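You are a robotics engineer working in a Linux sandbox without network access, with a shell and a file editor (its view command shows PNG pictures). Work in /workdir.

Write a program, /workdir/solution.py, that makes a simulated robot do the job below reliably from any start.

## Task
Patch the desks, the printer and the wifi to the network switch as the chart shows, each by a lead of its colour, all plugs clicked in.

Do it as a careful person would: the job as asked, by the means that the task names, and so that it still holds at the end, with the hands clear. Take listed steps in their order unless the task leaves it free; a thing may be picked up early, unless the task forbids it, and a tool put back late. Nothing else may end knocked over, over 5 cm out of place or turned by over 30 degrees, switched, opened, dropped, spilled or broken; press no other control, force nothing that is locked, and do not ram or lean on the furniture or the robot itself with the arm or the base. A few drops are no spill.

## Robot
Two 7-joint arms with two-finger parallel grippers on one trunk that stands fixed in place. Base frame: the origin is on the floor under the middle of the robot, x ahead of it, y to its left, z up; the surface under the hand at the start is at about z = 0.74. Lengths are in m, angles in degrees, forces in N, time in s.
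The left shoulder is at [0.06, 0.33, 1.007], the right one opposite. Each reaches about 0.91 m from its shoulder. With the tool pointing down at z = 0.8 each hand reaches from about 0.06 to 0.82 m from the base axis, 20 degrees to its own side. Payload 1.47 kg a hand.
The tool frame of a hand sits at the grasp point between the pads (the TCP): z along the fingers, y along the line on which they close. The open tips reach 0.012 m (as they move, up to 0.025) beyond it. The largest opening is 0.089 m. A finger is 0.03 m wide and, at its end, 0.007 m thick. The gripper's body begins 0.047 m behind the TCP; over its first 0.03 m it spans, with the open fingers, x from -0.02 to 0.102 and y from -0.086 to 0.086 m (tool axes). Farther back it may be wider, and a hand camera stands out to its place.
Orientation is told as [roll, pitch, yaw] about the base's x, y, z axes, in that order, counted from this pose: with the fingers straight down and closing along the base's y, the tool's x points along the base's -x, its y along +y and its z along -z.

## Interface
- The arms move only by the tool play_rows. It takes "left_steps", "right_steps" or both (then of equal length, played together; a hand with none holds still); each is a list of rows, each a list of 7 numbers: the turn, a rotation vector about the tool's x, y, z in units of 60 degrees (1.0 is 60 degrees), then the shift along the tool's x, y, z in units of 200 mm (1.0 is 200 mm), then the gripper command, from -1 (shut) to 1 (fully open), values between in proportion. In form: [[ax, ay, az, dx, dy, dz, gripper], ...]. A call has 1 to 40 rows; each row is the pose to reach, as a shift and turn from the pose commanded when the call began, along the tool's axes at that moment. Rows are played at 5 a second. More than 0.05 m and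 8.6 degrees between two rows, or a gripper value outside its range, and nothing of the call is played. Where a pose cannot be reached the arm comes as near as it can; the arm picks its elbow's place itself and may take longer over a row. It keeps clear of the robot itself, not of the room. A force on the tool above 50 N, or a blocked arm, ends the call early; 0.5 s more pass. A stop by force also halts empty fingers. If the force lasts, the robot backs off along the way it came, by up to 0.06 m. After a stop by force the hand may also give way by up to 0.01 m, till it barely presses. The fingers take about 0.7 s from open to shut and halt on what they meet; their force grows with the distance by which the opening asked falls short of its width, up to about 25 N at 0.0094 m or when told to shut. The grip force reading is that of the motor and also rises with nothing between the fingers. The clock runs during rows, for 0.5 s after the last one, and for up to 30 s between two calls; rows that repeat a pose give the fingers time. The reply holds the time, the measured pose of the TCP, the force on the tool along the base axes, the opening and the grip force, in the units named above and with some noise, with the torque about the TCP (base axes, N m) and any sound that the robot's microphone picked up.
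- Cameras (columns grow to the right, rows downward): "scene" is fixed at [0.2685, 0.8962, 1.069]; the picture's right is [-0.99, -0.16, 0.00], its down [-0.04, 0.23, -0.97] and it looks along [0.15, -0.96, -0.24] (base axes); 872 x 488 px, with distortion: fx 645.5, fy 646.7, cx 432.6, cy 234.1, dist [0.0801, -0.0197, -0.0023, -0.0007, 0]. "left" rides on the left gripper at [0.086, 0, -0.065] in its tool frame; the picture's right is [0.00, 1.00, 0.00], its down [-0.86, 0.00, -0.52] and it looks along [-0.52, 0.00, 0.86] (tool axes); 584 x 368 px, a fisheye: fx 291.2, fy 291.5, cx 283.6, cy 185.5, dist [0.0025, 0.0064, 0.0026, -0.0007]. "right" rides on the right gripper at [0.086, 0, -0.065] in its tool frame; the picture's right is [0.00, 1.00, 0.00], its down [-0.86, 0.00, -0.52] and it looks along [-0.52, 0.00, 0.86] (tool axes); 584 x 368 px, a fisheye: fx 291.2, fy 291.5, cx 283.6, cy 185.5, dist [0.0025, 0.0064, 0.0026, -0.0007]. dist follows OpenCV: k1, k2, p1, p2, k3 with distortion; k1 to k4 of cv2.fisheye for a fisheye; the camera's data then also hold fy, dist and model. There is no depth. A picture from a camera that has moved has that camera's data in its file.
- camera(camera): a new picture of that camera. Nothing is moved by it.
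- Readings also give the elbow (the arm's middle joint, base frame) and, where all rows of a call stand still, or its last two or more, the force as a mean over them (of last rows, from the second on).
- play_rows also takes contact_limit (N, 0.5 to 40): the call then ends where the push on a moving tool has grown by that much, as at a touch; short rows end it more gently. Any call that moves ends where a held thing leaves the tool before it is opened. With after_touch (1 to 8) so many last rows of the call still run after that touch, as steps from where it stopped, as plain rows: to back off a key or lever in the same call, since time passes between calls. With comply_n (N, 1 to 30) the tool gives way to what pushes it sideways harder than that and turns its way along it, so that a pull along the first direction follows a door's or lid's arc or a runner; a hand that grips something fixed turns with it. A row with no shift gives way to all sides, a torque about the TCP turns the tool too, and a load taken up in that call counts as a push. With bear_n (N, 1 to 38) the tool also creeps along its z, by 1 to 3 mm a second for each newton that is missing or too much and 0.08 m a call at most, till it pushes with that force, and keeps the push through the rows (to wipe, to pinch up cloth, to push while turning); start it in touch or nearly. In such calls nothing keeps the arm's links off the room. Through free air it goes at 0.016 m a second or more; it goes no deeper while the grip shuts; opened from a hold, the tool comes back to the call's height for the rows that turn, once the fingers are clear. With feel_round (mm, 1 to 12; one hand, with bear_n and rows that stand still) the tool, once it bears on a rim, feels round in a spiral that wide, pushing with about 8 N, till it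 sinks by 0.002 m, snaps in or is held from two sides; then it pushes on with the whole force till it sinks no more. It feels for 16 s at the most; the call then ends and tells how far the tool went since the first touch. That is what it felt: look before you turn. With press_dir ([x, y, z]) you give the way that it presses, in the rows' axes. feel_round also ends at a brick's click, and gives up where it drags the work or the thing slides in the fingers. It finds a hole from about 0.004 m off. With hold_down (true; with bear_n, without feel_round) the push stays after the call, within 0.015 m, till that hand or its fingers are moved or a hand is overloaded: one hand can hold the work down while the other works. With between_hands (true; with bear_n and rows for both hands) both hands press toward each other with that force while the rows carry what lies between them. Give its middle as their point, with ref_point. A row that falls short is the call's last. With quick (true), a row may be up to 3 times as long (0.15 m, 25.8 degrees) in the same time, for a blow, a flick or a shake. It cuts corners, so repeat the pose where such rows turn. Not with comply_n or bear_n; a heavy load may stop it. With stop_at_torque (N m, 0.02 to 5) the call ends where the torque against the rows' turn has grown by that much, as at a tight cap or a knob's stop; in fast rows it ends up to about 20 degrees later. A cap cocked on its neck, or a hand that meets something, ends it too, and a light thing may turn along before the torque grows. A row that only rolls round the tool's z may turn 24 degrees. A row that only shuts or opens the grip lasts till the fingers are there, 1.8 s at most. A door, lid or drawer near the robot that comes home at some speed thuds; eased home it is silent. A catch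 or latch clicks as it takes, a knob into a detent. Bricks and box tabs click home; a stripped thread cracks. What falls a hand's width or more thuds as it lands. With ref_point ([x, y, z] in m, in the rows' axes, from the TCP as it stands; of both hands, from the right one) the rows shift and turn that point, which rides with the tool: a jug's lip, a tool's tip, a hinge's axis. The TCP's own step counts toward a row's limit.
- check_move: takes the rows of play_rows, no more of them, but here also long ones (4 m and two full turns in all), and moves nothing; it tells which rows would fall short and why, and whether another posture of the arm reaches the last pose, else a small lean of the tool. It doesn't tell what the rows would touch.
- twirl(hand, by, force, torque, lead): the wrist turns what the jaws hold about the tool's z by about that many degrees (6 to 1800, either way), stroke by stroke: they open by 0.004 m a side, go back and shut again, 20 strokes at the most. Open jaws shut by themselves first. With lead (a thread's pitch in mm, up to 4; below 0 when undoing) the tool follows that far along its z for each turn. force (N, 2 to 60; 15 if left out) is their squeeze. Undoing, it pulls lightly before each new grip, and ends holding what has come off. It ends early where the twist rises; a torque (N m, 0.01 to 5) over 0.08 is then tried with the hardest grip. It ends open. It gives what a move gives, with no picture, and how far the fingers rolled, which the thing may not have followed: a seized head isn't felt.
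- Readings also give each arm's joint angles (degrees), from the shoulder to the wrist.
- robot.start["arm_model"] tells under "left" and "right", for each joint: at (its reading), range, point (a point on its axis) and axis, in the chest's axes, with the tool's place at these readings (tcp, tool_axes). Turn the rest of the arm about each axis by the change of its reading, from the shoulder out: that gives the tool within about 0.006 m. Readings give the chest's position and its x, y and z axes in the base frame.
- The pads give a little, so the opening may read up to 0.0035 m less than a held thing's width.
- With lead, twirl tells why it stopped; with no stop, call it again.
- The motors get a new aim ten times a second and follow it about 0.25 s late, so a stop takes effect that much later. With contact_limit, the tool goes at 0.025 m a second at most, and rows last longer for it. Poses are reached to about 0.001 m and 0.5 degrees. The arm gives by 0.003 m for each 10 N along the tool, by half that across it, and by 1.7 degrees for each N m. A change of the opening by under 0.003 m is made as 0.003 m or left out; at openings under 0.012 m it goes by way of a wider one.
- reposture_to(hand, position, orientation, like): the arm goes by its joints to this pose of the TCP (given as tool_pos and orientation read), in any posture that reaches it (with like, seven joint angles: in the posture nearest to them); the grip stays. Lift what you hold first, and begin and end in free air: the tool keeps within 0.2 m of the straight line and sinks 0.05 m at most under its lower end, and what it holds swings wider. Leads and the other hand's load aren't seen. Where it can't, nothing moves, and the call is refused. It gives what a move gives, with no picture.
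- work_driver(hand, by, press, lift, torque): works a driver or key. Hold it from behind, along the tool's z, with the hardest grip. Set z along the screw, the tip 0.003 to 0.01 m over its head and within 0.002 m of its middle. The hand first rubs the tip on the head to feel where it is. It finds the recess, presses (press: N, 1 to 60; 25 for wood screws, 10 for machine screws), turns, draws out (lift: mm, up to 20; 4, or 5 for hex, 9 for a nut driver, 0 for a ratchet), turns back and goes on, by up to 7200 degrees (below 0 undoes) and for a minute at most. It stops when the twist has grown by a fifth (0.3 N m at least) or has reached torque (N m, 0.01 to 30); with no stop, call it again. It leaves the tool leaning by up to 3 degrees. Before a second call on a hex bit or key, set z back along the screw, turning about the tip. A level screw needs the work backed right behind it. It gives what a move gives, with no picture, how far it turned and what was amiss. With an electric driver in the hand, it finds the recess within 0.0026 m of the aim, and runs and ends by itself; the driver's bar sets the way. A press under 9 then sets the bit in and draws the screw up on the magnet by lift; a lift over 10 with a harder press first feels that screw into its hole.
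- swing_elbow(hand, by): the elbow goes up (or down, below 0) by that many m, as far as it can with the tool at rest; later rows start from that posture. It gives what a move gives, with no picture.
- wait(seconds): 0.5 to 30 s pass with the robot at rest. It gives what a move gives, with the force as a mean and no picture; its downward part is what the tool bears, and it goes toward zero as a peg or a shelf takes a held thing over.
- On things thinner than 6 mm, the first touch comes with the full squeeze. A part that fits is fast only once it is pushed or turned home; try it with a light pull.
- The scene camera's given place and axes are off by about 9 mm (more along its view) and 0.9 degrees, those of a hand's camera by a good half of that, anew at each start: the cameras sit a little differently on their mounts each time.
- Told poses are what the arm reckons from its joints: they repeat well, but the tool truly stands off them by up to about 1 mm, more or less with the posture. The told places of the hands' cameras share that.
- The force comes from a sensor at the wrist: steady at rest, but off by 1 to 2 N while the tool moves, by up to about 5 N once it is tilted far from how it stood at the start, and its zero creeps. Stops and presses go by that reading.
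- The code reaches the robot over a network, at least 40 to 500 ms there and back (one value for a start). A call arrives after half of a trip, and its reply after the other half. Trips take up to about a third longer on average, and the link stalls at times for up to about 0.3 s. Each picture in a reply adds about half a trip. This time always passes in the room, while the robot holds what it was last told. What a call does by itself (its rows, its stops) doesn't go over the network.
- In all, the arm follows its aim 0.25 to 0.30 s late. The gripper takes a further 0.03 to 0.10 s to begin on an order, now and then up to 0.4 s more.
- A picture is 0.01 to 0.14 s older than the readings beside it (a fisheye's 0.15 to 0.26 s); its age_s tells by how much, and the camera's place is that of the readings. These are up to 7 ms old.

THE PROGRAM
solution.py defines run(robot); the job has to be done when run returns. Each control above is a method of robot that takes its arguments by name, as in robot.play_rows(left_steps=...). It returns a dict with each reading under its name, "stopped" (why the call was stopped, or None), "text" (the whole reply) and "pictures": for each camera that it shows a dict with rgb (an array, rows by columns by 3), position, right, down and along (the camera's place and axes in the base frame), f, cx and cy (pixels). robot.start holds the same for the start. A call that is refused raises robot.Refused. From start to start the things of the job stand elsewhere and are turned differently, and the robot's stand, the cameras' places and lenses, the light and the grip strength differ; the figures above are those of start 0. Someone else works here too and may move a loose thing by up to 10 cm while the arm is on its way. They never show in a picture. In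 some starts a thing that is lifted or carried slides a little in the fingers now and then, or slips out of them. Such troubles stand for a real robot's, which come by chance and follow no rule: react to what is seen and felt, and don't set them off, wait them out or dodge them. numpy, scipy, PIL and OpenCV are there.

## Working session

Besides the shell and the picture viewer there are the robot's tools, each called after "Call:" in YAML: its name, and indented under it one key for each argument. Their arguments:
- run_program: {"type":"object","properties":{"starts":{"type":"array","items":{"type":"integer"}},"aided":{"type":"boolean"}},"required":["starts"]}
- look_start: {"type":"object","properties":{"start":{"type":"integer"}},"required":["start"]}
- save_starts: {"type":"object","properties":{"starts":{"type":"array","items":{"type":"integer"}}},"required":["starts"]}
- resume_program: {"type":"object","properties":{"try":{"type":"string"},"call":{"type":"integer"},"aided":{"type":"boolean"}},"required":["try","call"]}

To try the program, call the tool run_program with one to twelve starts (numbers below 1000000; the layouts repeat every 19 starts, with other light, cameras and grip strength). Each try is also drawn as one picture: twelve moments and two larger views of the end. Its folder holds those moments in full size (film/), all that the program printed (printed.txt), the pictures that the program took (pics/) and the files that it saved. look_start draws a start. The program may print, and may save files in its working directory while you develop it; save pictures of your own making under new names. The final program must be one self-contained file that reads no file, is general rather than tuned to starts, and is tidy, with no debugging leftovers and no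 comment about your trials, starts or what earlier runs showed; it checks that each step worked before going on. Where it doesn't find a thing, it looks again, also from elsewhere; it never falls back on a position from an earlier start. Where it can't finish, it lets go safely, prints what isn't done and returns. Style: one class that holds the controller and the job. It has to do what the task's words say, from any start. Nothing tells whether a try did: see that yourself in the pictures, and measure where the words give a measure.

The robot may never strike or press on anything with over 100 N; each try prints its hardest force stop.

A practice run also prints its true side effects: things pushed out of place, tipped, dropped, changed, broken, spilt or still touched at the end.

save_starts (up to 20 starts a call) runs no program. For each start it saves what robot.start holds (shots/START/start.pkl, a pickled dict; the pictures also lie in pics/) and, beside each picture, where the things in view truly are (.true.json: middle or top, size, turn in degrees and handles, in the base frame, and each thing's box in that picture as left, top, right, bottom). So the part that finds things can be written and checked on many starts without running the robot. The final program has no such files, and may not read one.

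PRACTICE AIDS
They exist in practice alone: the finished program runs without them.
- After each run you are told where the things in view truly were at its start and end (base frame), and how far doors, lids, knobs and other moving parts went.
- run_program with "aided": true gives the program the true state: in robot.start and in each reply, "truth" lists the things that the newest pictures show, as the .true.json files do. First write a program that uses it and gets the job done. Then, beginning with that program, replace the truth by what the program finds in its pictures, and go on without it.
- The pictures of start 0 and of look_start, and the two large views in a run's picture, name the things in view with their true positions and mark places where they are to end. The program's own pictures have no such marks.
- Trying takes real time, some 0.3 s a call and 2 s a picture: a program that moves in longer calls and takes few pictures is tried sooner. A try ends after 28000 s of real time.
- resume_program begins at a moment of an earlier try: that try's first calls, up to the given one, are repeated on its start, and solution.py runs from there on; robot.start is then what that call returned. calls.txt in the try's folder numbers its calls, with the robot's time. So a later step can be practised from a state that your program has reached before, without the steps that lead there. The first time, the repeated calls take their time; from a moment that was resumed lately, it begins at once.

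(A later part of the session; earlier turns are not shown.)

```bash
cd /workdir && cat src/c_leads.py
```

```text
# ---------------------------------------------------------------- the bench

def outline_mask(view, corners, margin):
    """The pixels covered by the convex body with these corners."""
    edges = [np.linspace(a, b, 7) for a, b in itertools.combinations(corners, 2)]
    hull = cv2.convexHull(np.int32(project(view, np.concatenate(edges))))
    mask = cv2.fillConvexPoly(np.zeros(view.rgb.shape[:2], np.uint8), hull, 1)
    return cv2.dilate(mask, np.ones((2 * margin + 1,) * 2, np.uint8)) > 0


def add_layers(view, boxes, middle, tool):
    """Note in a view the leads' colours, what the fingers do not hide, and where the boxes are."""
    rows, columns = np.indices(view.rgb.shape[:2])
    seen = np.hypot(columns - view.middle[0], rows - view.middle[1]) < 0.95 * view.focal[0]
    for side in (1, -1):
        finger = lattice([-0.016, 0.016], side * (view.opening / 2 + np.array([0, 0.012])), [TIP_LENGTH, -0.05])
        link = lattice([-0.016, 0.016], side * (view.opening / 2 + np.array([0, 0.05])), [-0.02, -0.06])
        for part in (finger, link):
            seen &= ~outline_mask(view, tool[:3] + part @ tool_axes(*tool[3:]).T, 6)
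    corners = lattice([0, BOX_SIZE[0]], [-BOX_SIZE[1] / 2, BOX_SIZE[1] / 2], [-PORT_HEIGHT, BOX_SIZE[2] - PORT_HEIGHT])
    panel, switch = (outline_mask(view, boxes[kind][:3] + corners, 1) for kind in ("panel", "switch"))
    bench = project(view, middle + lattice(np.arange(-0.33, 0, 0.005), np.arange(-0.42, 0.42, 0.005), [0.0]))
    table = lookup(view.rgb, bench[lookup(np.float32(seen), bench) > 0.9])
    greyness = table.min(1) / (table.max(1) + 1)
    shares = colour_shares(view.rgb, np.median(table[greyness > 0.85 * np.percentile(greyness, 75)], axis=0))
    shares[switch, 0] = (shares[switch, 0] - 0.35).clip(0) * 1.5       # the switch is dark blue itself
    view.shares = shares.astype(np.float32)
    view.widened = cv2.dilate(view.shares.sum(-1), np.ones((3, 3), np.uint8))
    view.sight = np.dstack([seen, panel | switch]).astype(np.float32)
    view.boxes_middle = middle
    view.boxes_end = (boxes["panel"][1] - boxes["switch"][1] + BOX_SIZE[1]) / 2
    return view


def colours_at(view, points):
    """The leads' colours that a view shows at points, and whether it can see these."""
    pixels = project(view, points)
    sight = lookup(view.sight, pixels)
    clear = (points[..., 0] < view.boxes_middle[0]) | (sight[..., 1] < 0.01)
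    aside = view.centre[1] - view.boxes_middle[1]
    if abs(aside) > view.boxes_end:
        clear |= np.sign(aside) * (points[..., 1] - view.boxes_middle[1]) > view.boxes_end - 0.008
    return lookup(view.shares, pixels), clear & (sight[..., 0] > 0.99)


def steep_part(view, points):
    """The indices of the points that a view looks down on steeply."""
    sight = points - view.centre
    return np.flatnonzero(np.hypot(sight[:, 0], sight[:, 1]) < -1.35 * sight[:, 2])


def carve(views, points):
    """How surely each colour of lead is at the points: no view may show bare ground there, but a far one may be a pixel off."""
    filled, count = np.ones(len(points), np.float32), np.zeros(len(points), np.uint8)
    total = np.zeros((len(points), len(COLOURS)), np.float32)
    live = np.arange(len(points))
    for view in views:
        live = live[filled[live] > 0.05]
        part = live[steep_part(view, points[live])]
        if len(part):
            colours, seen = colours_at(view, points[part])
            far = np.interp(np.linalg.norm(points[part] - view.centre, axis=1), [0.32, 0.37], [0, 1])
            shown = (1 - far) * colours.sum(-1) + far * lookup(view.widened, project(view, points[part]))
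            part = part[seen]
            filled[part] = np.minimum(filled[part], ((shown[seen] - 0.15) / 0.35).clip(0, 1))
            total[part] += colours[seen]
            count[part] += 1
    total *= (filled * (count >= 2) / (total.sum(-1) + 1e-6))[:, None]
    return total


def ghosts(views, points, colours):
    """Which carved points are mere crossings of sight lines: in every view a lower lead lies behind them."""
    ghostly = np.ones(len(points), bool)
    for view in views:
        part = steep_part(view, points)
        if len(part):
            part = part[colours_at(view, points[part])[1]]
            columns, rows = np.int32(project(view, points[part]).round()).T
            shown = view.shares[rows, columns].argmax(-1)
            solid = colours[part, shown] > 0.3
            lowest = np.full(view.rgb.shape[:2], np.inf, np.float32)
            np.minimum.at(lowest, (rows[solid], columns[solid]), points[part[solid], 2])
            ghostly[part] &= cv2.erode(lowest, np.ones((3, 3), np.uint8))[rows, columns] < points[part, 2] - 0.017
    return ghostly


def map_bench(views, middle, arcs):
    """The leads over the table, as a grid of x, y, height and colour, with a plan of the patched ones' zone."""
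    low, cell, shape = middle + [-0.40, -0.45, 0.0025], np.array([0.002, 0.002, 0.004]), (250, 450, 15)
    points = np.float32(low) + np.float32(cell) * np.indices(shape, np.float32).reshape(3, -1).T
    colours = np.concatenate([carve(views, slab) for slab in np.array_split(points, 25)])
    carved = np.flatnonzero(colours.sum(-1) > 0.05)
    colours[carved[ghosts(views, points[carved], colours[carved])]] = 0
    grid = colours.reshape(*shape, len(COLOURS))
    bench = SimpleNamespace(low=low, cell=cell, grid=grid, filled=grid.sum(-1), plans=grid.max(2), views=views,
                            edge=middle[0] - TABLE_DEPTH, end=middle[1] + TABLE_END)
    bench.off_arcs = distances(bench, zone_plan(bench, arcs))
    return bench


def plan_cells(bench, points):
    """The cells under points, as OpenCV draws them."""
    return np.int32(np.round((points[:, :2] - bench.low[:2]) / bench.cell[:2]))[:, ::-1]


def zone_plan(bench, outlines):
    """A plan that is one inside these outlines."""
    plan = np.zeros(bench.filled.shape[:2], np.uint8)
    for outline in outlines:
        cv2.fillPoly(plan, [plan_cells(bench, outline)], 1)
    return plan


def distances(bench, taken):
    """For each place on a plan, the distance to the nearest one that is taken."""
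    return np.minimum(cv2.distanceTransform(np.uint8(taken == 0), cv2.DIST_L2, 3) * np.float32(bench.cell[0]), 1)


def filled_at(bench, points, colour=None):
    """How surely a lead, of this colour or of any, is at each of the points."""
    places = np.moveaxis((points - bench.low) / bench.cell, -1, 0)
    return map_coordinates(bench.filled if colour is None else bench.grid[..., colour], places, order=1, mode="grid-constant")


def plan_at(bench, plan, points):
    """A plan of the bench, read under points or at its rim next to them."""
    cells = (points[..., :2] - bench.low[:2]) / bench.cell[:2]
    return lookup(plan, cells.clip(0, np.array(plan.shape[:2]) - 1)[..., ::-1])


# ---------------------------------------------------------------- plugs

def plug_axes(poses):
    """A plug's forward, left and up; a pose is its body's middle and its roll, pitch and heading."""
    return Rotation.from_euler("xyz", poses[..., 3:], degrees=True).as_matrix()


@functools.cache
def plug_probes():
    """Spots on the edges of a plug's body, the edges' ways, and weighted spots along its middle."""
    spots, runs = [], []
    for run, count in enumerate((6, 4, 2)):
        for signs in itertools.product((-1.0, 1.0), repeat=2):
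            spots += [np.insert(signs, run, along) for along in np.linspace(-0.75, 0.75, count)]
            runs += [np.eye(3)[run]] * count
    body = lattice([-0.008, 0, 0.008], [-0.003, 0.003], [0.0])
    boot = lattice([-0.018, -0.022, -0.026, -0.030], [0.0], [0.0])
    nose = lattice([0.019, 0.022], [-0.003, 0.003], [0.0])
    return np.array(spots), np.array(runs), np.vstack([body, boot, nose]), np.repeat([1 / 6, 1 / 4, -1 / 4], [6, 4, 4])


def plug_scores(views, colour, poses):
    """How well plugs at these poses fill a colour's outlines in the views, up to 1."""
    spots, runs, core, core_weights = plug_probes()
    outward = spots * (1 - runs)
    bands = np.resize([0.002, 0.0008], len(spots))[:, None]
    axes, centres = plug_axes(poses), poses[:, None, :3]
    total, weight = 0.0, 0.0
    for view in views:
        camera = (view.centre - centres) @ axes
        on_outline = ((outward * camera > BODY / 2) & (outward < [1, 2, 2])).sum(-1) == 1      # the nose hides the front
        normal = np.cross(runs, camera)
        normal *= (np.sign((normal * outward).sum(-1)) / (np.linalg.norm(normal, axis=-1) + 1e-9))[..., None]
        local = np.concatenate([spots * BODY / 2 - bands * normal, spots * BODY / 2 + bands * normal,
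                                np.broadcast_to(core, (len(poses), *core.shape))], axis=1)
        colours, seen = colours_at(view, centres + local @ axes.transpose(0, 2, 1))
        inside, outside, middle = np.split((2.5 * colours[..., colour] - 0.8).clip(0, 1), [len(spots), 2 * len(spots)], axis=1)
        contrast = ((inside - outside) * on_outline).sum(1) / np.maximum(on_outline.sum(1), 1)
        usable = seen.all(1) * (0.1 / np.linalg.norm(view.centre - centres[:, 0], axis=1)) ** 2
        total, weight = total + usable * (0.6 * contrast + 0.2 * middle @ core_weights), weight + usable
    return total / (weight + 1e-9)


def fit_plug(views, colour, pose, spread, rounds):
    """Refine a plug's pose by drawing poses around the best ones, in the nearest views that show it."""
    around = pose[:3] + lattice([-0.02, 0.02], [-0.02, 0.02], [0.0])
    views = sorted(views, key=lambda view: np.linalg.norm(view.centre - pose[:3]) - 0.2 * colours_at(view, around)[1].mean())[:4]
    draw = np.random.default_rng(0)
    spread = spread * np.array([0.002, 0.002, 0.002, 0, 5, 7])
    for _ in range(rounds):
        poses = pose + spread * draw.standard_normal((72, 6))
        poses[0] = pose
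        poses[:, 2] = np.maximum(poses[:, 2], TABLE_Z - 0.0005 + np.abs(plug_axes(poses)[:, 2]) @ BODY / 2)
        best = poses[np.argsort(-plug_scores(views, colour, poses))[:9]]
        pose, spread = best.mean(0), 0.35 * spread + 0.75 * best.std(0)
    return SimpleNamespace(colour=colour, pose=pose, score=plug_scores(views, colour, pose[None])[0])


def plug_in_hand(view, tool, grasp):
    """Correct a grasp's record of its plug by where the body and the nose are seen to end.

    The camera looks along the plug from above: a nose that is lower seems shorter.
    """
    along = np.arange(0, 0.035, 0.0001)
    strip = lattice(-grasp.ahead - along, np.linspace(-0.004, 0.004, 9), [grasp.below - BODY[2] / 2])
    colours = lookup(view.rgb, project(view, tool[:3] + strip @ tool_axes(*tool[3:]).T)).reshape(len(along), -1, 3).mean(1)
    tint = colours / (colours.sum(1, keepdims=True) + 1) - 1 / 3
    body = tint[:40].mean(0)
    change = np.linalg.norm(gaussian_filter1d(colours, 5, axis=0, order=1), axis=1)
    front = along[np.argmax(tint @ body < 0.5 * body @ body)]
    front = along[np.argmax(change * (np.abs(along - front) < 0.0025))]
    tip = along[np.argmax(change * (np.abs(along - front - 0.0095) < 0.006))]
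    grasp.pitch = (0.0093 - tip + front) / 0.00042
    miss = front - BODY[0] / 2 + 0.00026 * grasp.pitch
    grasp.ahead, grasp.below = grasp.ahead + 0.45 * miss, grasp.below - 0.4 * miss


def overlap(plug, other):
    """Whether two poses are too close for two plugs."""
    return np.all(np.abs((other[:3] - plug[:3]) @ plug_axes(plug * [1, 1, 1, 0, 1, 1])) < [0.028, 0.011, 0.012])


def solid_plug(bench, colour, pose, spread, rounds):
    """A fitted plug whose score is lessened by the share of its body that is seen to be empty."""
    plug = fit_plug(bench.views, colour, pose, spread, rounds)
    body = lattice([-0.008, 0, 0.008], [-0.004, 0, 0.004], [-0.003, 0.003])
    plug.score *= min(filled_at(bench, plug.pose[:3] + body @ plug_axes(plug.pose).T).mean() / 0.85, 1) ** 2
    return plug


def find_plugs(bench, colour, count, seated):
    """The likeliest loose plugs of a colour, at most so many, given the seated plugs' poses."""
    offsets = lattice(*[bench.cell[0] * np.arange(-15, 16)] * 2)
    headings = np.arange(-180, 180, 15)
    layers = np.ascontiguousarray(bench.grid[:, :, 1::2, colour])
    matches, levels = [], []
    for heading in headings:
        along, across = offsets @ direction(heading)[:2], np.abs(offsets @ direction(heading + 90)[:2])
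        parts = (((np.abs(along) < 0.012) & (across < 0.0065), 1.0), ((along < -0.014) & (across < 0.0022), 0.25),
                 ((along > 0.016) & (along < 0.026) & (across < 0.0065), -0.4),
                 ((np.abs(along) < 0.022) & (np.abs(across - 0.011) < 0.002), -0.3))
        match = cv2.filter2D(layers, -1, sum(weight * part / part.sum() for part, weight in parts).reshape(31, 31))
        matches.append(match.max(-1))
        levels.append(np.uint8(1 + 2 * match.argmax(-1)))
    matches = np.array(matches)
    rough = []
    while len(rough) < 4 * count + 4 and matches.max() > 0.45:
        turn, i, j = np.unravel_index(matches.argmax(), matches.shape)
        matches[np.abs(wrap(headings - headings[turn])) < 50, max(i - 5, 0):i + 6, max(j - 5, 0):j + 7] = 0
        pose = np.array([*(bench.low + bench.cell * [i, j, levels[turn][i, j]]), 0, 0, headings[turn]])
        if not any(overlap(other, pose) for other in seated):
            rough.append(solid_plug(bench, colour, pose, 1.0, 2))
    plugs = []
    for plug in sorted(rough, key=lambda plug: -plug.score):
        if len(plugs) <= count and not any(overlap(other.pose, plug.pose) for other in plugs):
            plug = solid_plug(bench, colour, plug.pose, 0.7, 4)
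            if plug.score > 0.25 and not any(overlap(other, plug.pose) for other in seated + [p.pose for p in plugs]):
                plugs.append(plug)
    return sorted(plugs, key=lambda plug: -plug.score)[:count]


# ---------------------------------------------------------------- cords

def trace_cord(bench, colour, start, heading):
    """Follow a cord for about half its length, keeping many guesses.

    Gives, for the last few steps, the guesses' paths, headings and costs. A cord that starts on
    the table is not sought up among the patched ones, and one that hangs over the edge may not show.
    """
    own = bench.plans[..., colour]
    if start[2] < TABLE_Z + 0.012:
        own = np.where(bench.off_arcs < 0.025, bench.grid[:, :, :4, colour].max(2), own)
    plan = cv2.GaussianBlur(np.maximum(own, 0.5 * bench.plans.max(-1)), (0, 0), 0.7) * 1.15
    plan = np.pad(plan[1:-1, 1:-1], 1)
    turns = np.array([0, 6, -6, 14, -14, 25, -25, 40, -40, 60, -60])
    paths, headings, costs = start[None, None, :2], np.array([heading]), np.zeros(1)
    half = round(CORD_LENGTH / 2 / CORD_STEP)
    guesses = []
    for step in range(half + 2):
        parents = np.repeat(np.arange(len(costs)), len(turns))
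        headings = (headings[:, None] + turns).ravel()
        strides = CORD_STEP * np.column_stack([np.cos(np.radians(headings)), np.sin(np.radians(headings))])
        ends = paths[parents, -1] + strides
        shown = (plan_at(bench, plan, ends) + plan_at(bench, plan, ends - strides / 2)) / 2
        shown = np.maximum(shown, 0.6 * (ends[:, 0] < bench.edge))
        stiffness = 0.8 if step < half - 9 else 0.2
        costs = (costs[:, None] + stiffness * (turns / 30) ** 2).ravel() + 1 - shown.clip(0, 1)
        order = np.argsort(costs)
        cells = np.column_stack([ends / 0.003, headings / 20]).round()[order] @ [1e6, 1e3, 1]
        kept = order[np.sort(np.unique(cells, return_index=True)[1])[:400]]
        paths, headings, costs = np.concatenate([paths[parents[kept]], ends[kept, None]], axis=1), headings[kept], costs[kept]
        if step >= half - 3:
            guesses += zip(paths[:200], headings, costs + 0.3 * (half - step))
    return guesses


def trace_from(bench, plug):
    return trace_cord(bench, plug.colour, plug.pose[:3] - BOOT_END * plug_axes(plug.pose)[:, 0], plug.pose[5] + 180)


def join_cords(first, second):
    """The cost of two traces being the halves of one cord, and the two halves."""
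    (ends, headings, costs), (other_ends, other_headings, other_costs) = (
        map(np.array, zip(*[(path[-1], heading, cost) for path, heading, cost in guesses])) for guesses in (first, second))
    gaps = np.hypot(ends[:, None, 0] - other_ends[:, 0], ends[:, None, 1] - other_ends[:, 1])
    total = costs[:, None] + other_costs + gaps / 0.004 + 2 * (1 + np.cos(np.radians(headings[:, None] - other_headings)))
    i, j = np.unravel_index(total.argmin(), total.shape)
    return total[i, j], first[i][0], second[j][0]


def pairings(items):
    """All ways to pair some of the items."""
    if len(items) < 2:
        return [[]]
    first, *rest = items
    return pairings(rest) + [[(first, other), *pairs] for other in rest for pairs in pairings([k for k in rest if k != other])]


def pair_plugs(bench, plugs, complete):
    """The pairs among a colour's plugs that share a cord, and whether each is beyond doubt.

    Each paired plug gets its half of the cord. If no plug is missing, a poorly seen cord will do.
    """
    traces = [trace_from(bench, plug) for plug in plugs]
    joins = {(i, j): join_cords(traces[i], traces[j]) for i, j in itertools.combinations(range(len(plugs)), 2)}
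    ranked = sorted((sum(min(joins[pair][0], 60) - (80 if complete else 28) for pair in pairs), pairs)
                    for pairs in pairings(range(len(plugs))))
    for i, j in ranked[0][1]:
        plugs[i].cord, plugs[j].cord = joins[i, j][1:]
        yield plugs[i], plugs[j], next(cost for cost, pairs in ranked if (i, j) not in pairs) > ranked[0][0] + 4


def retraces(path, leads):
    """Whether most of a path runs along the cord of one of these leads."""
    return any(np.mean(np.linalg.norm(path[:, None] - lead.cord, axis=-1).min(1) < 0.004) > 0.75 for lead in leads)


def guess_end(bench, colour, apex, start, heading, leads):
    """A guess of the plug that a cord leads to from its bend; none if the cord is lost or is one of these leads'."""
    path, _, cost = min(trace_cord(bench, colour, np.array([*start, TABLE_Z]), heading), key=lambda guess: guess[2])
    path = path[:np.linalg.norm(path - apex, axis=1).argmax() + 1]
    if cost < 15 and len(path) > 24 and path[-1, 0] > bench.edge and not retraces(path, leads):
        return SimpleNamespace(colour=colour, pose=np.array([*path[-1], TABLE_Z, 0, 0, heading_of(path[-1] - path[-4])]),
                               score=0, cord=np.vstack([path[-3:0:-1], apex]))
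    return None


def find_stray(bench, colour, leads):
    """Find a further lead, whose plugs do not show, by its bend; give guesses of the plugs, or none."""
    plan = bench.grid[:, :, :4, colour].max(2)
    plan -= cv2.dilate(cv2.erode(plan, np.ones((4, 4), np.uint8)), np.ones((6, 6), np.uint8))       # plugs
    for lead in leads:
        cv2.polylines(plan, [plan_cells(bench, lead.cord)], False, 0, 5)
    offsets = lattice(*[bench.cell[0] * np.arange(-25, 26)] * 2)
    bends = []
    for heading, radius in itertools.product(range(-180, 180, 15), (0.007, 0.011, 0.016, 0.023)):
        along, across = offsets @ direction(heading)[:2], offsets @ direction(heading + 90)[:2]
        off = np.hypot(np.minimum(along, 0), across) - radius
        parts = (((np.abs(off) < 0.0015) & (along < 0), 0.6), ((np.abs(off) < 0.002) & (np.abs(along - 0.015) < 0.015), 0.4),
                 ((np.abs(np.abs(off) - 0.007) < 0.0015) & (along < 0), -0.6))
        match = cv2.filter2D(plan.clip(0), -1, sum(weight * part / part.sum() for part, weight in parts).reshape(51, 51))
        bends.append((match.max(), heading, radius, np.unravel_index(match.argmax(), match.shape)))
    for match, heading, radius, cell in sorted(bends, reverse=True)[:8]:
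        apex = (bench.low + bench.cell * [*cell, 0] - radius * direction(heading))[:2]
        plugs = [guess_end(bench, colour, apex, apex + 0.76 * radius * direction(heading + side * 67)[:2], heading + side * 45, leads)
                 for side in (1, -1)]
        if match > 0.3 and all(plugs) and np.linalg.norm(plugs[0].pose[:2] - plugs[1].pose[:2]) < 0.13:
            return plugs
    return []


def find_half(bench, plugs, leads):
    """Follow the cord of a plug that has no partner round its bend; give the plug and a guess of the other, or none."""
    for plug in plugs:
        if not hasattr(plug, "cord"):
            path, heading, cost = min(trace_from(bench, plug), key=lambda guess: guess[2])
            if (plug.score > 0.55 or cost < 15) and not retraces(path, leads):
                plug.cord = path
                return [plug, guess_end(bench, plug.colour, path[-1], path[-1], heading, leads) or plug]
    return []


def cord_heights(bench, colour, path):
    """The height of a cord along a path; not a number where it does not show."""
    heights = bench.low[2] + bench.cell[2] * np.arange(bench.filled.shape[2])
    columns = filled_at(bench, np.stack(np.broadcast_arrays(path[:, :1], path[:, 1:], heights), -1), colour) ** 3
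    return np.where(columns.max(1) > 0.06, columns @ heights / (columns.sum(1) + 1e-9), np.nan)


def crossing_places(path, other):
    """The pairs of indices at which two paths cross, in order along the first."""
    def straddles(a, b):
        runs, offsets = np.diff(a, axis=0)[:, None], b - a[:-1, None]
        return np.diff(runs[..., 0] * offsets[..., 1] > runs[..., 1] * offsets[..., 0], axis=1)

    return np.argwhere(straddles(path, other) & straddles(other, path).T)


def crossings(bench, lead, other, end=None):
    """Where two leads, or two legs, clearly cross: the index along each, and whether the first is the lower."""
    gaps = np.linalg.norm(lead.cord[:end, None] - other.cord[:end], axis=-1)
    distinct = 0.008 if lead.colour == other.colour else 0
    found = []
    for place in crossing_places(lead.cord[:end], other.cord[:end]):
        heights = []
        for part, apart, k in zip((lead, other), (gaps.min(1), gaps.min(0)), place):
            beside = [i for i in np.argsort(np.abs(np.arange(len(apart)) - k - 0.5)) if apart[i] > distinct][:4] or [k]
            heights.append(np.nan_to_num(cord_heights(bench, part.colour, part.cord[beside]), nan=TABLE_Z).mean())
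        if abs(heights[0] - heights[1]) > 0.0012:
            found.append((*place, heights[0] < heights[1]))
    return found


def underneath(crossed):
    return sum(lower for _, _, lower in crossed)


def essential(crossed):
    """The crossings but for those where a cord runs along another, over it and back."""
    kept = []
    for i, j, lower in crossed:
        if kept and kept[-1][2] == lower and abs(i - kept[-1][0] - abs(j - kept[-1][1])) <= 3:
            kept.pop()
        else:
            kept.append((i, j, lower))
    return kept


def weave(crossed):
    """By how many crossings two leads are woven together; by none if one can be lifted off the other."""
    kept = essential(crossed)
    return len(kept) if 0 < underneath(kept) < len(kept) else 0


def spread_of(poses, bend):
    """The angle from a lead's right plug to its left one, seen from its bend."""
    left, right = (heading_of(pose[:2] - bend) for pose in poses)
    return wrap(left - right)


def make_lead(plug, other, sure):
    """A loose lead, with a plug for each hand and its line from the left plug to the right one."""
    bend = (plug.cord[-1] + other.cord[-1]) / 2
    ends = (plug, other) if spread_of([plug.pose, other.pose], bend) > 0 else (other, plug)
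    left, right = (np.vstack([end.cord[0] + np.outer(CORD_STEP * np.arange(6, 0, -1), direction(end.pose[5])[:2]), end.cord])
                   for end in ends)
    return SimpleNamespace(colour=plug.colour, bend=bend, cord=np.vstack([left, right[::-1]]), sure=sure, job=None,
                           plugs=dict(zip(HANDS, ends)))
```

```bash
cd /workdir && sed -n 1,110p src/a_head.py; cat t30.py t41.py t45.py rp.py
```

```text
"""Patch the panel to the network switch as the chart shows.

The hand cameras are calibrated on the two rows of ports and the chart is read.
Then, plug by plug, the bench is surveyed, the leads are traced, and a plug is
measured from close by, picked up and pushed home until it clicks. A plug that is
covered, out of reach or on its side is first moved to a clear spot.
"""
import contextlib
import functools
import itertools
from types import SimpleNamespace

import cv2
import numpy as np
from scipy.ndimage import gaussian_filter1d, map_coordinates
from scipy.optimize import least_squares, linear_sum_assignment
from scipy.spatial.transform import Rotation

HANDS = ("left", "right")
SIDE = {"left": 1, "right": -1}
OTHER = {"left": "right", "right": "left"}
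BOX_OF = {"left": "panel", "right": "switch"}
COLOURS = ("blue", "green", "yellow", "red")
UP = np.array([0.0, 0.0, 1.0])

# The equipment. Lengths are in m, angles in degrees, forces in N.
TABLE_Z = 0.74
PORTS = 8
PORT_PITCH = 0.028
PORT_HEIGHT = 0.040                     # above the table
BOX_SIZE = (0.085, 0.25, 0.075)         # depth, width, height
TABLE_DEPTH = 0.35                      # from the front edge to the boxes
TABLE_END = 0.43                        # from the boxes' middle to the left
RACK = np.array([[-0.30, -0.70, 0.0], [-0.02, -0.45, 0.255]])   # corners, from the boxes' middle
BODY = np.array([0.025, 0.014, 0.012])  # a plug's coloured body: length, width, height
NOSE_TIP = 0.027                        # ahead of the body's middle
BOOT_END = 0.022                        # behind it
SEATED_DEPTH = 0.0125                   # of the nose's tip in a port
CATCH_DEPTH = 0.0075                    # where the catch begins to resist
CORD_LENGTH = 0.42
CORD_STEP = 0.006                       # between the points of a traced cord

# The robot.
SHOULDER = np.array([0.06, 0.33, 1.007])
REACH = 0.625                           # of the wrist from the shoulder, the elbow still well bent
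FOLDED = 0.17                           # the same with the elbow near its stop
FAR_TILT = 8                            # of a hand, back toward the robot, for a port beyond that
FULL_OPENING = 0.089
LOOK_OPENING = 0.014                    # the fingers hide least when nearly shut
TIP_LENGTH = 0.0245                     # from the TCP to the nearly shut finger tips
CAMERA_IN_TOOL = np.array([0.086, 0.0, -0.065])
ELBOW_UP = [0.0, 0.0, 0.0, 110.0, 0.0, 90.0, -130.0]     # joint angles
WRIST = 0.247                           # behind the TCP
WRIST_CRANK = 0.076                     # from the tool's axis toward the shoulder
SPREAD = 0.155                          # between the two plugs as the second is taken
LEAN = 20                               # of the first hand, away from the second
SWING_Z = 0.82
CARRY_Z = 0.855
TRAVEL_Z = 0.90
HANGING_Z = 0.97                        # a lead held by both plugs is off the table
PARKING_Z = 1.06                        # over the file rack
GRIP_HEIGHT = TIP_LENGTH - 0.001        # over a plug's middle: the fingers pass over cords and seated plugs

# A plug's aim at a port: its nose's depth, left and up, and its roll and pitch.
INWARD = np.array([1.0, 0, 0, 0, 0])
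SAG = np.array([0, 0, -0.43, 0, 170])   # of the arm under a push, for each m that it lags
SEARCH = np.array([(0, left * 0.002, up * 0.0025, roll * 5, pitch * 6) for left, up, roll, pitch in (
    (0, 0, 0, 0), (0, 1, 0, 0), (0, 0, 0, 1), (0, 0, 0, -1), (0, -1, 0, 0), (0, 2, 0, 0), (1, 0, 0, 0), (-1, 0, 0, 0),
    (0, -2, 0, 0), (0, 0, 1, 0), (0, 0, -1, 0), (0, 0, 0, 2), (0, 0, 0, -2), (0, 3, 0, 0),
    (1, 1, 0, 0), (-1, 1, 0, 0), (1, -1, 0, 0), (-1, -1, 0, 0))])


# ---------------------------------------------------------------- geometry

def tool_axes(roll=0.0, pitch=0.0, yaw=0.0):
    """The tool's axes, as columns, for an orientation as the robot tells it."""
    turn = Rotation.from_euler("xyz", [roll, pitch, yaw], degrees=True)
    return turn.as_matrix() @ np.diag([-1.0, 1.0, -1.0])


def wrap(angle):
    return (angle + 180) % 360 - 180


def direction(heading):
    """The level unit vector of a heading."""
    return np.array([np.cos(np.radians(heading)), np.sin(np.radians(heading)), 0 * heading])


def heading_of(vector):
    return np.degrees(np.arctan2(vector[1], vector[0]))


def turned(pose, centre, angle):
    """A pose turned about the vertical through a centre."""
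    offset = Rotation.from_euler("z", angle, degrees=True).apply([*(pose[:2] - centre[:2]), 0])
    return np.array([*(centre[:2] + offset[:2]), *pose[2:5], pose[5] + angle])


def at_height(pose, z):
    return np.array([*pose[:2], z, *pose[3:]])


def lattice(*axes):
    """All combinations of the values along each axis, one to a row."""
    return np.stack(np.meshgrid(*axes, indexing="ij"), -1).reshape(-1, len(axes))


def port_place(box, port, right=0.0, down=0.0):
    """A point on a box's face, counted from the middle of one of its ports."""
exec(open('/workdir/rp.py').read())
# t30.py cols scale run:step ... : plan offline, with the full zone drawn
ims=[]
for a in sys.argv[3:]:
    r,k=a.split(':')
    try: p,V=load(r,int(k))
    except Exception as e: print(a,e); continue
    t=time.time(); print('###',a)
    p.flush=lambda:None
    B=p.map_from(V[:10]); p.bench=B
    Patcher.patch_lead=lambda *a:None; Patcher.drag=lambda *a:None; p.unplug=lambda b,j:print('UNPLUG')
    p.advance(B); print('time',round(time.time()-t,1))
    im=draw(B,p.plugs,p.marks,title=a)
    z=cv2.resize(zone_plan(B,[p.arc(j) for j in p.jobs]),None,fx=2,fy=2)[::-1,::-1]
    im=np.maximum(im,(z*45)[...,None].astype(np.uint8))
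    ims.append(cv2.resize(im,None,fx=float(sys.argv[2]),fy=float(sys.argv[2]),interpolation=cv2.INTER_AREA))
tile(ims,int(sys.argv[1]))
exec(open('/workdir/rp.py').read())
# t41.py run:step:colour : the best moves of each kind with their cost parts
for a in sys.argv[1:]:
    r,k,c=a.split(':'); p,V=load(r,int(k)); p.flush=lambda:None
    B=p.map_from(V[:10]); p.bench=B
    with contextlib.redirect_stdout(None): L=p.rank(B,p.find_leads(B))
    for lead in L:
        if COLOURS[lead.colour][0]!=c: continue
        print('###',a,'edge',round(B.edge,3),'bend',lead.bend,*[short(q.pose) for q in lead.plugs.values()],lead.sure)
        room=room_plan(without(B,lead.plugs.values()),[o for o in L if o is not lead]); add_plugs(B,seen_plugs(L))
        for part in ('bend',*HANDS):
            holds=p.best_holds(B,lead,part)
            if part!='bend': print(part,'offarcs',plan_at(B,B.off_arcs,np.vstack([lead.plugs[part].pose[:2],lead.plugs[part].cord])).min())
            print(part,'holds',[(h.hand[0],h.index,round(h.pose[5]),round(float(h.cost),1)) for h in holds])
            M=list(draws(lead) if part=='bend' else swings(lead,part)); R=[]
            for m in M:
                mc=m.cost+move_cost(B,room,lead,m)
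                if mc>300: continue
                ok=[h for h in holds if all(p.can_stand(h.hand,turned(h.pose,lead.bend,t*m.turn)+[*(t*m.shift),m.lift,0,0,0]) for t in (0,.5,1))]
                R.append((round(float(mc),1),round(float(p.awkwardness(m.plugs,lead.bend+m.shift)),1),round(float(min([h.cost for h in ok],default=99)),1),round(m.turn),round(np.linalg.norm(m.shift),2)))
            for key in (lambda x:sum(x[:2]),lambda x:sum(x[:3])): print('    ',[tuple(map(float,x)) for x in sorted(R,key=key)[:3]])
exec(open('/workdir/rp.py').read())
import io,contextlib
for a in sys.argv[1:]:
    r,k,c=a.split(':'); p,V=load(r,int(k)); B=p.map_from(V[:10])
    with contextlib.redirect_stdout(io.StringIO()): L=p.find_leads(B)
    for l in L:
        if COLOURS[l.colour][0]!=c: continue
        h=cord_heights(B,l.colour,l.cord); zs=B.low[2]+B.cell[2]*np.arange(15)
        col=filled_at(B,np.stack(np.broadcast_arrays(l.cord[:,:1],l.cord[:,1:],zs),-1),l.colour)
        print(a,'mean',*[f'{(x-.74)*1000:.0f}' for x in h[::3]]); print('      top',*[f'{(zs[c>0.5].max(initial=.74)-.74)*1000:.0f}' for c in col[::3]])
import glob
exec(''.join(open(f).read() for f in sorted(glob.glob('/workdir/src/[a-z]_*.py'))))
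import json,glob
def tile(ims,cols,name='/workdir/tmp/a.png'):
    H=max(i.shape[0] for i in ims); W=max(i.shape[1] for i in ims)
    ims=[np.pad(i,((0,H+2-i.shape[0]),(0,W+2-i.shape[1]),(0,0)),constant_values=90) for i in ims]
    while len(ims)%cols: ims.append(ims[0]*0)
    cv2.imwrite(name,np.vstack([np.hstack(ims[k:k+cols]) for k in range(0,len(ims),cols)]))
def rdir(r): return '/workdir/runs/'+(r if 'start' in r else r.replace('_','_start'))
def pics(r,hand): return sorted(glob.glob(f'{rdir(r)}/pics/*_{hand}.png'))
def rdpic(f):
    d=json.load(open(f[:-3]+'json')); d['rgb']=cv2.imread(f)[:,:,::-1]; return d
def rgb_of(r,e):
    if 'png' in e: return cv2.imdecode(e['png'],1)
    for f in pics(r,e['hand']):
        if np.allclose(json.load(open(f[:-3]+'json'))['position'],e['pic']['position'],atol=6e-5) and abs(json.load(open(f[:-3]+'json'))['age_s']-e['pic']['age_s'])<1e-3: return rdpic(f)['rgb']
def load(r,step):
    D=pickle.load(open(f'{rdir(r)}/step{step:02d}.pkl','rb')); st=D['state']
    p=Dev.__new__(Dev); p.tried=[]; p.in_hand=None; vars(p).update(st); p.opening=dict.fromkeys(HANDS,0.014); p.plugs=[]; p.marks=[]; V=[]
    for e in D['shots']:
        v=make_view({**e['pic'],'rgb':rgb_of(r,e)},p.mounts[e['hand']]); v.hand=e['hand']; v.opening=e['opening']; v.n=e['n']
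        V.append(add_layers(v,p.boxes,p.middle,e['tool']))
    return p,V
```

```bash
cd /workdir && cat src/z_dev.py; cat tmp/lay.txt | head -40; ls runs | tail -50
```

```text
# ================= development hooks (not in the final file)
import glob, sys, os, time, pickle, traceback
np.set_printoptions(precision=4, suppress=True, linewidth=200)
PAL = np.array([[255,120,40],[40,200,40],[0,220,255],[40,40,255]], np.float32)
def draw(bench, plugs=(), marks=(), k=2, title=''):
    im = cv2.resize(np.clip(bench.plans @ PAL, 0, 255).astype(np.uint8), None, fx=k, fy=k, interpolation=cv2.INTER_LINEAR)
    px = lambda p: np.int32(((np.asarray(p)[..., :2] - bench.low[:2]) / bench.cell[:2] + 0.5)[..., ::-1] * k * 8)
    for p in plugs:
        if hasattr(p, 'cord'):
            for q in px(p.cord): cv2.circle(im, tuple(int(v) for v in q), 6, (255,255,255), -1, cv2.LINE_AA, 3)
        c = np.array([[-1,-1,0],[1,-1,0],[1.9,0,0],[1,1,0],[-1,1,0]]) * BODY / 2
        cv2.polylines(im, [px(p.pose[:3] + c @ plug_axes(p.pose * [1,1,1,0,1,1]).T)], True, (255,255,255), 1, cv2.LINE_AA, 3)
    for m in marks: cv2.polylines(im, [px(np.array([q[:2] for q in m]))], False, (255,0,255), 1, cv2.LINE_AA, 3)
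    im = im[::-1, ::-1].copy()
    for p in plugs:
        if hasattr(p, 'score'):
            u = px(p.pose[:3]) // 8; cv2.putText(im, f'{p.score*100:.0f}', (int(im.shape[1]-u[0]-8), int(im.shape[0]-u[1]-26)), 0, 0.4, (200,200,200), 1)
    cv2.putText(im, title, (4, 16), 0, 0.55, (255,255,255), 1)
    return im
def short(v):
    if isinstance(v, SimpleNamespace):
        if hasattr(v, 'grid'): return 'B'
        return '{' + ' '.join(f'{k}={short(x)}' for k, x in vars(v).items() if k not in ('cord', 'job', 'plug', 'plugs', 'pickup', 'lift')) + '}'
    if isinstance(v, np.ndarray): return '[' + ' '.join(f'{x:.4f}' if i < 3 else f'{x:.1f}' for i, x in enumerate(v.ravel())) + ']'
    if isinstance(v, (tuple, list)): return '(' + ', '.join(map(short, v)) + ')'
    if isinstance(v, (float, np.floating)): return f'{v:.4f}'
    return str(v)
class Spy:
    def __init__(s, robot): s.r = robot; s.start = robot.start; s.n = 0; s.t0 = time.time(); s.Refused = robot.Refused; s.pic = None
    def play_rows(s, **kw):
        s.n += 1; L = s.r.play_rows(**kw)
        ex = [l[:150] for l in L['text'].split('\n') if not l.startswith(('left_','right_','chest','clock','left joints','right joints','truth','stops so far'))]
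        hs = [h for h in HANDS if h + '_steps' in kw]
        ex = [l for l in ex if not l.startswith('hardest')]
        for h in hs:
            print(f"      #{s.n} t={L['clock']} {h[0]} n={len(kw[h+'_steps'])} cl={kw.get('contact_limit')} p={L[h+'_tool_pos']} o={L[h+'_orientation']} F={L[h+'_ft_force']} w={L[h+'_opening']} J={[round(a) for a in L[h+'_joint angles']]} ez={L[h+'_elbow'][2]:.2f}", *(ex if h == hs[-1] else []))
        return L
    def reposture_to(s, **kw):
        s.n += 1
        try: L = s.r.reposture_to(**kw)
        except s.Refused as e: print('      REFUSED', kw, e); raise
        h = kw['hand']; print(f"      #{s.n} t={L['clock']} reposture {h} J={[round(a) for a in L[h+'_joint angles']]} p={L[h+'_tool_pos']}", L['stopped']); return L
    def swing_elbow(s, **kw):
        s.n += 1; L = s.r.swing_elbow(**kw); print(f"      #{s.n} t={L['clock']} ELBOW J={[round(a) for a in L['right_joint angles']]} e={L['right_elbow']}", L['stopped']); return L
    def camera(s, **kw):
        s.n += 1; L = s.r.camera(**kw); s.pic = L['pictures'][kw['camera']]; s.truth = L.get('truth'); return L
DROPS = os.getcwd().split('start')[-1].isdigit() and 1900 <= int(os.getcwd().split('start')[-1]) < 3800
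class Dev(Patcher):
    patches = 0; stage = None; cap = 20 if DROPS else 44
    def drop(s, hand):
        print('  DROP', hand, 'left the tool'); s.grip(hand, 0.04); s.go(hand, s.pose[hand] + [0, 0, 0.01, 0, 0, 0]); s.grip(hand, 0.0)
    def present(s, grasps, job):
        s.patches += 1; s.kind = (s.patches // 2 + int(os.getcwd().split('start')[-1])) % 4 if DROPS and s.patches % 2 and len(grasps) == 2 else None
        s.stage = 0; s.victim = grasps[-1].hand
        try: return super().present(grasps, job)
        finally: s.stage = None
    def carry(s, routes):
        r = super().carry(routes)
        if s.stage is not None:
            s.stage += 1
            if s.kind == s.stage - 1 < 3: s.drop(s.victim); return False
        return r
    patience = 6; step = -1; shots = []; plugs = []; marks = []; bench = None
    def look(s, hand):
        v = super().look(hand)
        s.shots.append(dict(n=s.robot.n, hand=hand, tool=s.measured(hand), opening=v.opening, png=cv2.imencode('.png', np.uint8(v.rgb))[1], pic={k: x for k, x in s.robot.pic.items() if k != 'rgb'}))
        return v
    def survey(s, attempt):
        s.flush(); s.step += 1; s.shots = []; s.plugs = []; s.marks = []; s.bench = None
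        s.state = pickle.dumps(dict(call=s.robot.n, boxes=s.boxes, mounts=s.mounts, middle=s.middle, jobs=s.jobs, patience=s.patience, tried=s.tried, in_hand=s.in_hand, pose=s.pose, opening=s.opening))
        print(f"== step {s.step} call {s.robot.n} t={s.reply['clock']} real={time.time()-s.robot.t0:.0f} cpu={time.process_time():.0f} seated={sum(len(j.seated) for j in s.jobs)}")
        import ctypes, gc; gc.collect(); trim = ctypes.CDLL('libc.so.6').malloc_trim; trim(0)
        s.bench = super().survey(attempt); s.flush(); trim(0)
        if s.step >= s.cap: raise KeyError('limit')
        print('  seated fill', [round(float(filled_at(s.bench, s.seated_pose(j, k)[:3] + lattice([-0.008, -0.004, 0.0], [-0.003, 0.003], [-0.002, 0.002])).mean()), 2) for j in s.jobs for k in j.seated])
        return s.bench
    def flush(s):
        if s.bench is not None:
            pickle.dump(dict(state=pickle.loads(s.state), shots=s.shots), open(f'step{s.step:02d}.pkl', 'wb'))
            cv2.imwrite(f'map{s.step:02d}.png', draw(s.bench, s.plugs, s.marks, title=f"{os.path.basename(os.getcwd())} step {s.step}"))
    def rank(s, bench, leads):
        r = super().rank(bench, leads); print('  under', *[f"{COLOURS[a.colour][0]}{a.bend[1]:.2f}/{COLOURS[b.colour][0]}:" + ','.join(f"{i}{'u' if u else 'o'}{j}" for i, j, u in c) + ' WOVEN' * bool(weave(c)) for a in leads for b, c in a.crossed if a.bend[1] > b.bend[1]]); s.plugs = [p for l in leads for p in l.plugs.values()]
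        for l in r: print(f"  lead {COLOURS[l.colour]} cost={l.cost:.2f} pickup={l.pickup and round(l.pickup.cost, 2)} job={bool(l.job)} sure={l.sure}", *[f"{h[0]}:{short(p.pose)}/{getattr(p, 'score', 0):.2f}" for h, p in l.plugs.items()])
        return r
    def patch_lead(s, bench, lead, leads):
        job = s.job_for(lead); print('  PATCH', COLOURS[lead.colour], job.ports, short(lead.pickup))
        s.marks += [[lead.pickup.grasps[0].pose, *lead.pickup.swing]] + [[p.pose, s.port(job, BOX_OF[h])] for h, p in lead.plugs.items()]; s.flush()
        return super().patch_lead(bench, lead, leads)
    def drag(s, plan):
        print('  DRAG', 'draw' if plan.move.part == 'bend' else ('unweave' if plan.move.undone > 0 else 'swing') + plan.move.part[0], COLOURS[int(plan_at(s.bench, s.bench.plans, plan.hold.pose).argmax())], short(SimpleNamespace(hold=plan.hold, route=plan.route, cost=plan.cost)), 'PRED', short(list(plan.move.plugs.values()))); s.marks += [plan.route] + [[q[:2] + 0.027 * direction(q[5])[:2], q[:2] - 0.03 * direction(q[5])[:2]] for q in plan.move.plugs.values()]; s.flush(); return super().drag(plan)
    def look_round(s, hand, pose):
        b = super().look_round(hand, pose); cv2.imwrite(f'mini{s.step:02d}.png', draw(b, title='mini')); return b
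    def insert(s, grasp, job):
        if grasp.flip: s.inhand(grasp, 'pre')
        r = super().insert(grasp, job)
        if s.kind == 3 and grasp.hand != s.victim: s.drop(s.victim)
        print(f'  inhand a{grasp.ahead*1000:.1f} b{grasp.below*1000:.1f} p{grasp.pitch:.1f}'); s.flush(); return r
    def push(s, grasp, job, aim):
        print('  > push', short(aim)); r = super().push(grasp, job, aim); print('  < push', short(r)); return r
    def inhand(s, grasp, tag):
        s.go(grasp.hand, s.pose[grasp.hand], hold=0); v = s.look(grasp.hand); s.shots[-1].update(tag=tag, grasp={k: x for k, x in vars(grasp).items() if k != 'plug'}, colour=grasp.plug.colour, truth=s.robot.truth); s.flush()
def _log(name, args=False):
    f = getattr(Dev, name)
    def g(s, *a, **k):
        if args: print(f'  > {name}', *map(short, a), short(a[1].plug) if name == 'pick' else '')
        r = f(s, *a, **k); print(f'  < {name}', short(r)); return r
    setattr(Dev, name, g)
for _n in ('pick', 'take', 'put_down', 'unplug', 'lay_aside', 'tip_over'): _log(_n, True)
for _n in ('find_boxes', 'find_jobs', 'find_partner', 'present', 'push_home', 'insert'): _log(_n)
def _na(s, b):
    a = Patcher.next_action(s, b); print('  < advance', bool(a)); return a
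Dev.next_action = _na
Dev.advance = lambda s, b: (a := s.next_action(b)) and a()
_pp = pair_plugs
def pair_plugs(bench, plugs, complete):
    j = list(_pp(bench, plugs, complete))
    if plugs and not complete: print('  pairs', COLOURS[plugs[0].colour], complete, len(j), [round(float(getattr(p, 'score', 9)), 2) for p in plugs])
    return j
def run(robot):
    real = sys.stdout; sys.stdout = open('out.txt', 'w', buffering=1); p = Dev(Spy(robot))
    try:
        if robot.start['clock'] > 1:
            for f in glob.glob(open('/workdir/resume.txt').read().split()[0] + '/step*.pkl'):
                st = pickle.load(open(f, 'rb'))['state']
                if f"call {st['call']} t=" in open(os.path.dirname(f) + '/out.txt').read() and abs(float(open(os.path.dirname(f) + '/out.txt').read().split(f"call {st['call']} t=")[1].split()[0]) - robot.start['clock']) < 15:
                    vars(p).update(st); print('RESUMED', f)
            p.cap = int(open('/workdir/resume.txt').read().split()[1]); p.patch(); p.park()
        else: p.run()
    except Exception: traceback.print_exc(file=sys.stdout)
    p.flush()
    m = f"END steps={p.step} seated={sum(len(j.seated) for j in p.jobs)} t={p.reply['clock']} real={time.time()-p.robot.t0:.0f} cpu={time.process_time():.0f}"
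    print(m); print(m, file=real); sys.stdout = real
026_38:0 020_20:0 019_2:0 022_3:0 019_4:0 025_5:0 019_6:0 019_7:0 025_8:0 019_9:0 026_48:0 025_11:0 026_50:0 026_51:0 026_52:0 026_53:0 025_17:0
024_start17
024_start5
024_start8
025_start11
025_start13
025_start14
025_start17
025_start5
025_start8
026_start38
026_start48
026_start50
026_start51
026_start52
026_start53
027_start58
027_start59
027_start60
027_start63
027_start64
027_start65
027_start68
027_start70
027_start72
027_start73
027_start74
027_start75
028_start1914
028_start77
028_start79
028_start80
028_start81
028_start83
028_start84
028_start85
028_start89
028_start91
028_start93
029_start93
030_start101
030_start102
030_start104
030_start105
030_start106
030_start108
030_start110
030_start112
030_start95
030_start96
030_start97
```

```bash
cd /workdir && python3 sm.py 030_112 | cut -c1-260
```

```text
##### 030_112
0 s0 unweaverB rk3(0.54,-0.13)>(0.52,-0.19,-23)c-8. w3.9
1 s0 swinglG lk3(0.58,0.00)>(0.58,0.03,2)c1.4 w4.4
2 s0 PATCHG4 L(0.62,0.03,z7,h4) w14.7 fp(0.61,-0.04,h-11) R(0.61,-0.04,z6,h-11) w14.5 ok ok
3 s2 swingrB lk5(0.50,0.11)>(0.42,-0.00,-54)c3.3 w4.4
4 s2 drawB lk-11(0.38,0.16)>(0.33,0.14,-1)c2.0 w4.4
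5 s2 PATCHB2 L(0.50,0.15,z6,h9) w14.5 fp(0.45,-0.03,h-44) R(0.45,-0.03,z7,h-44) w14.7 ok ok
6 s4 swingrB lk3(0.47,0.39)>(0.47,0.15,117)c2.6 w4.4
7 s4 swinglB lk3(0.53,0.37)>(0.52,0.40,35)c2.0 w0.0
8 s4 swinglB lk3(0.53,0.37)>(0.52,0.40,35)c2.4 w0.0
9 s4 swinglB lk3(0.53,0.37)>(0.52,0.40,36)c3.3 w0.0
10 s4 SHORT swinglY lk11(0.49,0.35)>(0.48,0.37,29)c3.4 w8.7
11 s4 swinglY lk9(0.50,0.35)>(0.50,0.37,28)c3.6 w0.0
12 s4 drawG lk-3(0.57,0.02)>(0.40,-0.16,108)c7.0 w4.4 snag
13 s4 SHORT swinglY lk11(0.49,0.34)>(0.48,0.36,28)c4.3 w0.0
14 s4 swinglY lk11(0.49,0.35)>(0.48,0.37,25)c4.8 w0.0
15 s4 swinglB lk-1(0.57,0.38)>(0.56,0.42,36)c4.7 w14.5
16 s4 PATCHB0 L(0.56,0.42,z6,h36) w14.5 fp(0.48,0.12,h-63) R(0.48,0.12,z7,h-63) w14.5 ok ok
17 s6 drawR rk8(0.45,0.03)>(0.32,0.02,-179)c3.2 w4.4
18 s6 PATCHR7 L(0.50,0.08,z6,h9) w14.7 fp(0.50,0.04,h1) R(0.50,0.04,z6,h1) w14.5 ok ok
19 s8 drawG lk-9(0.44,0.21)>(0.32,0.15,13)c3.1 w4.4
20 s8 PATCHG5 L(0.49,0.19,z6,h29) w14.5 fp(0.51,0.15,h23) R(0.51,0.15,z6,h23) w14.7 SHORT NOpresent LAY_ASIDE SHORT snag THUD
21 s8 drawG lk-7(0.38,0.11)>(0.29,0.12,38)c1.3 w4.4
22 s8 PATCHG5 R(0.49,0.15,z6,h34) w14.5 fp(0.45,0.22,h50) L(0.45,0.22,z6,h50) w14.5 ok ok
23 s10 drawG rk-11(0.42,-0.13)>(0.38,-0.05,-31)c8.0 w4.4
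24 s10 swingrG rk3(0.46,-0.17)>(0.44,-0.19,-49)c2.0 w3.9
25 s10 PATCHG3 L(0.53,-0.14,z6,h-32) w14.5 fp(0.47,-0.22,h-51) R(0.47,-0.22,z6,h-51) w14.5 ok ok
26 s12 PATCHB1 R(0.55,-0.22,z6,h-36) w14.7 fp(0.59,-0.10,h-2) L(0.59,-0.10,z8,h-2) w14.7 ok ok
27 s14 drawY lk7(0.49,0.30)>(0.38,0.38,145)c9.8 w4.4
28 s14 swingrY lk3(0.52,0.34)>(0.45,0.26,94)c1.8 w4.4
29 s14 PATCHY6 LF(0.59,0.40,z6,h-32) w14.5 fp(0.45,0.22,h-95) R(0.45,0.22,z6,h-95) w14.5 SHORT NOpresent LAY_ASIDE SHORT
30 s14 PATCHY6 LF(0.58,0.40,z6,h-31) w14.5 fp(0.45,0.22,h-92) R(0.45,0.22,z6,h-92) w14.5 SHORT NOpresent LAY_ASIDE SHORT
31 s14 swingrY lk3(0.45,0.26)>(0.43,0.21,85)c1.4 w3.9
32 s14 PATCHY6 LF(0.57,0.40,z6,h-18) w14.5 fp(0.43,0.17,h-100) R(0.43,0.17,z7,h-100) w14.5 ok ok
33 s16 NOadvance END steps=33 seated=16 t=2503.4 real=3487 cpu=396
```

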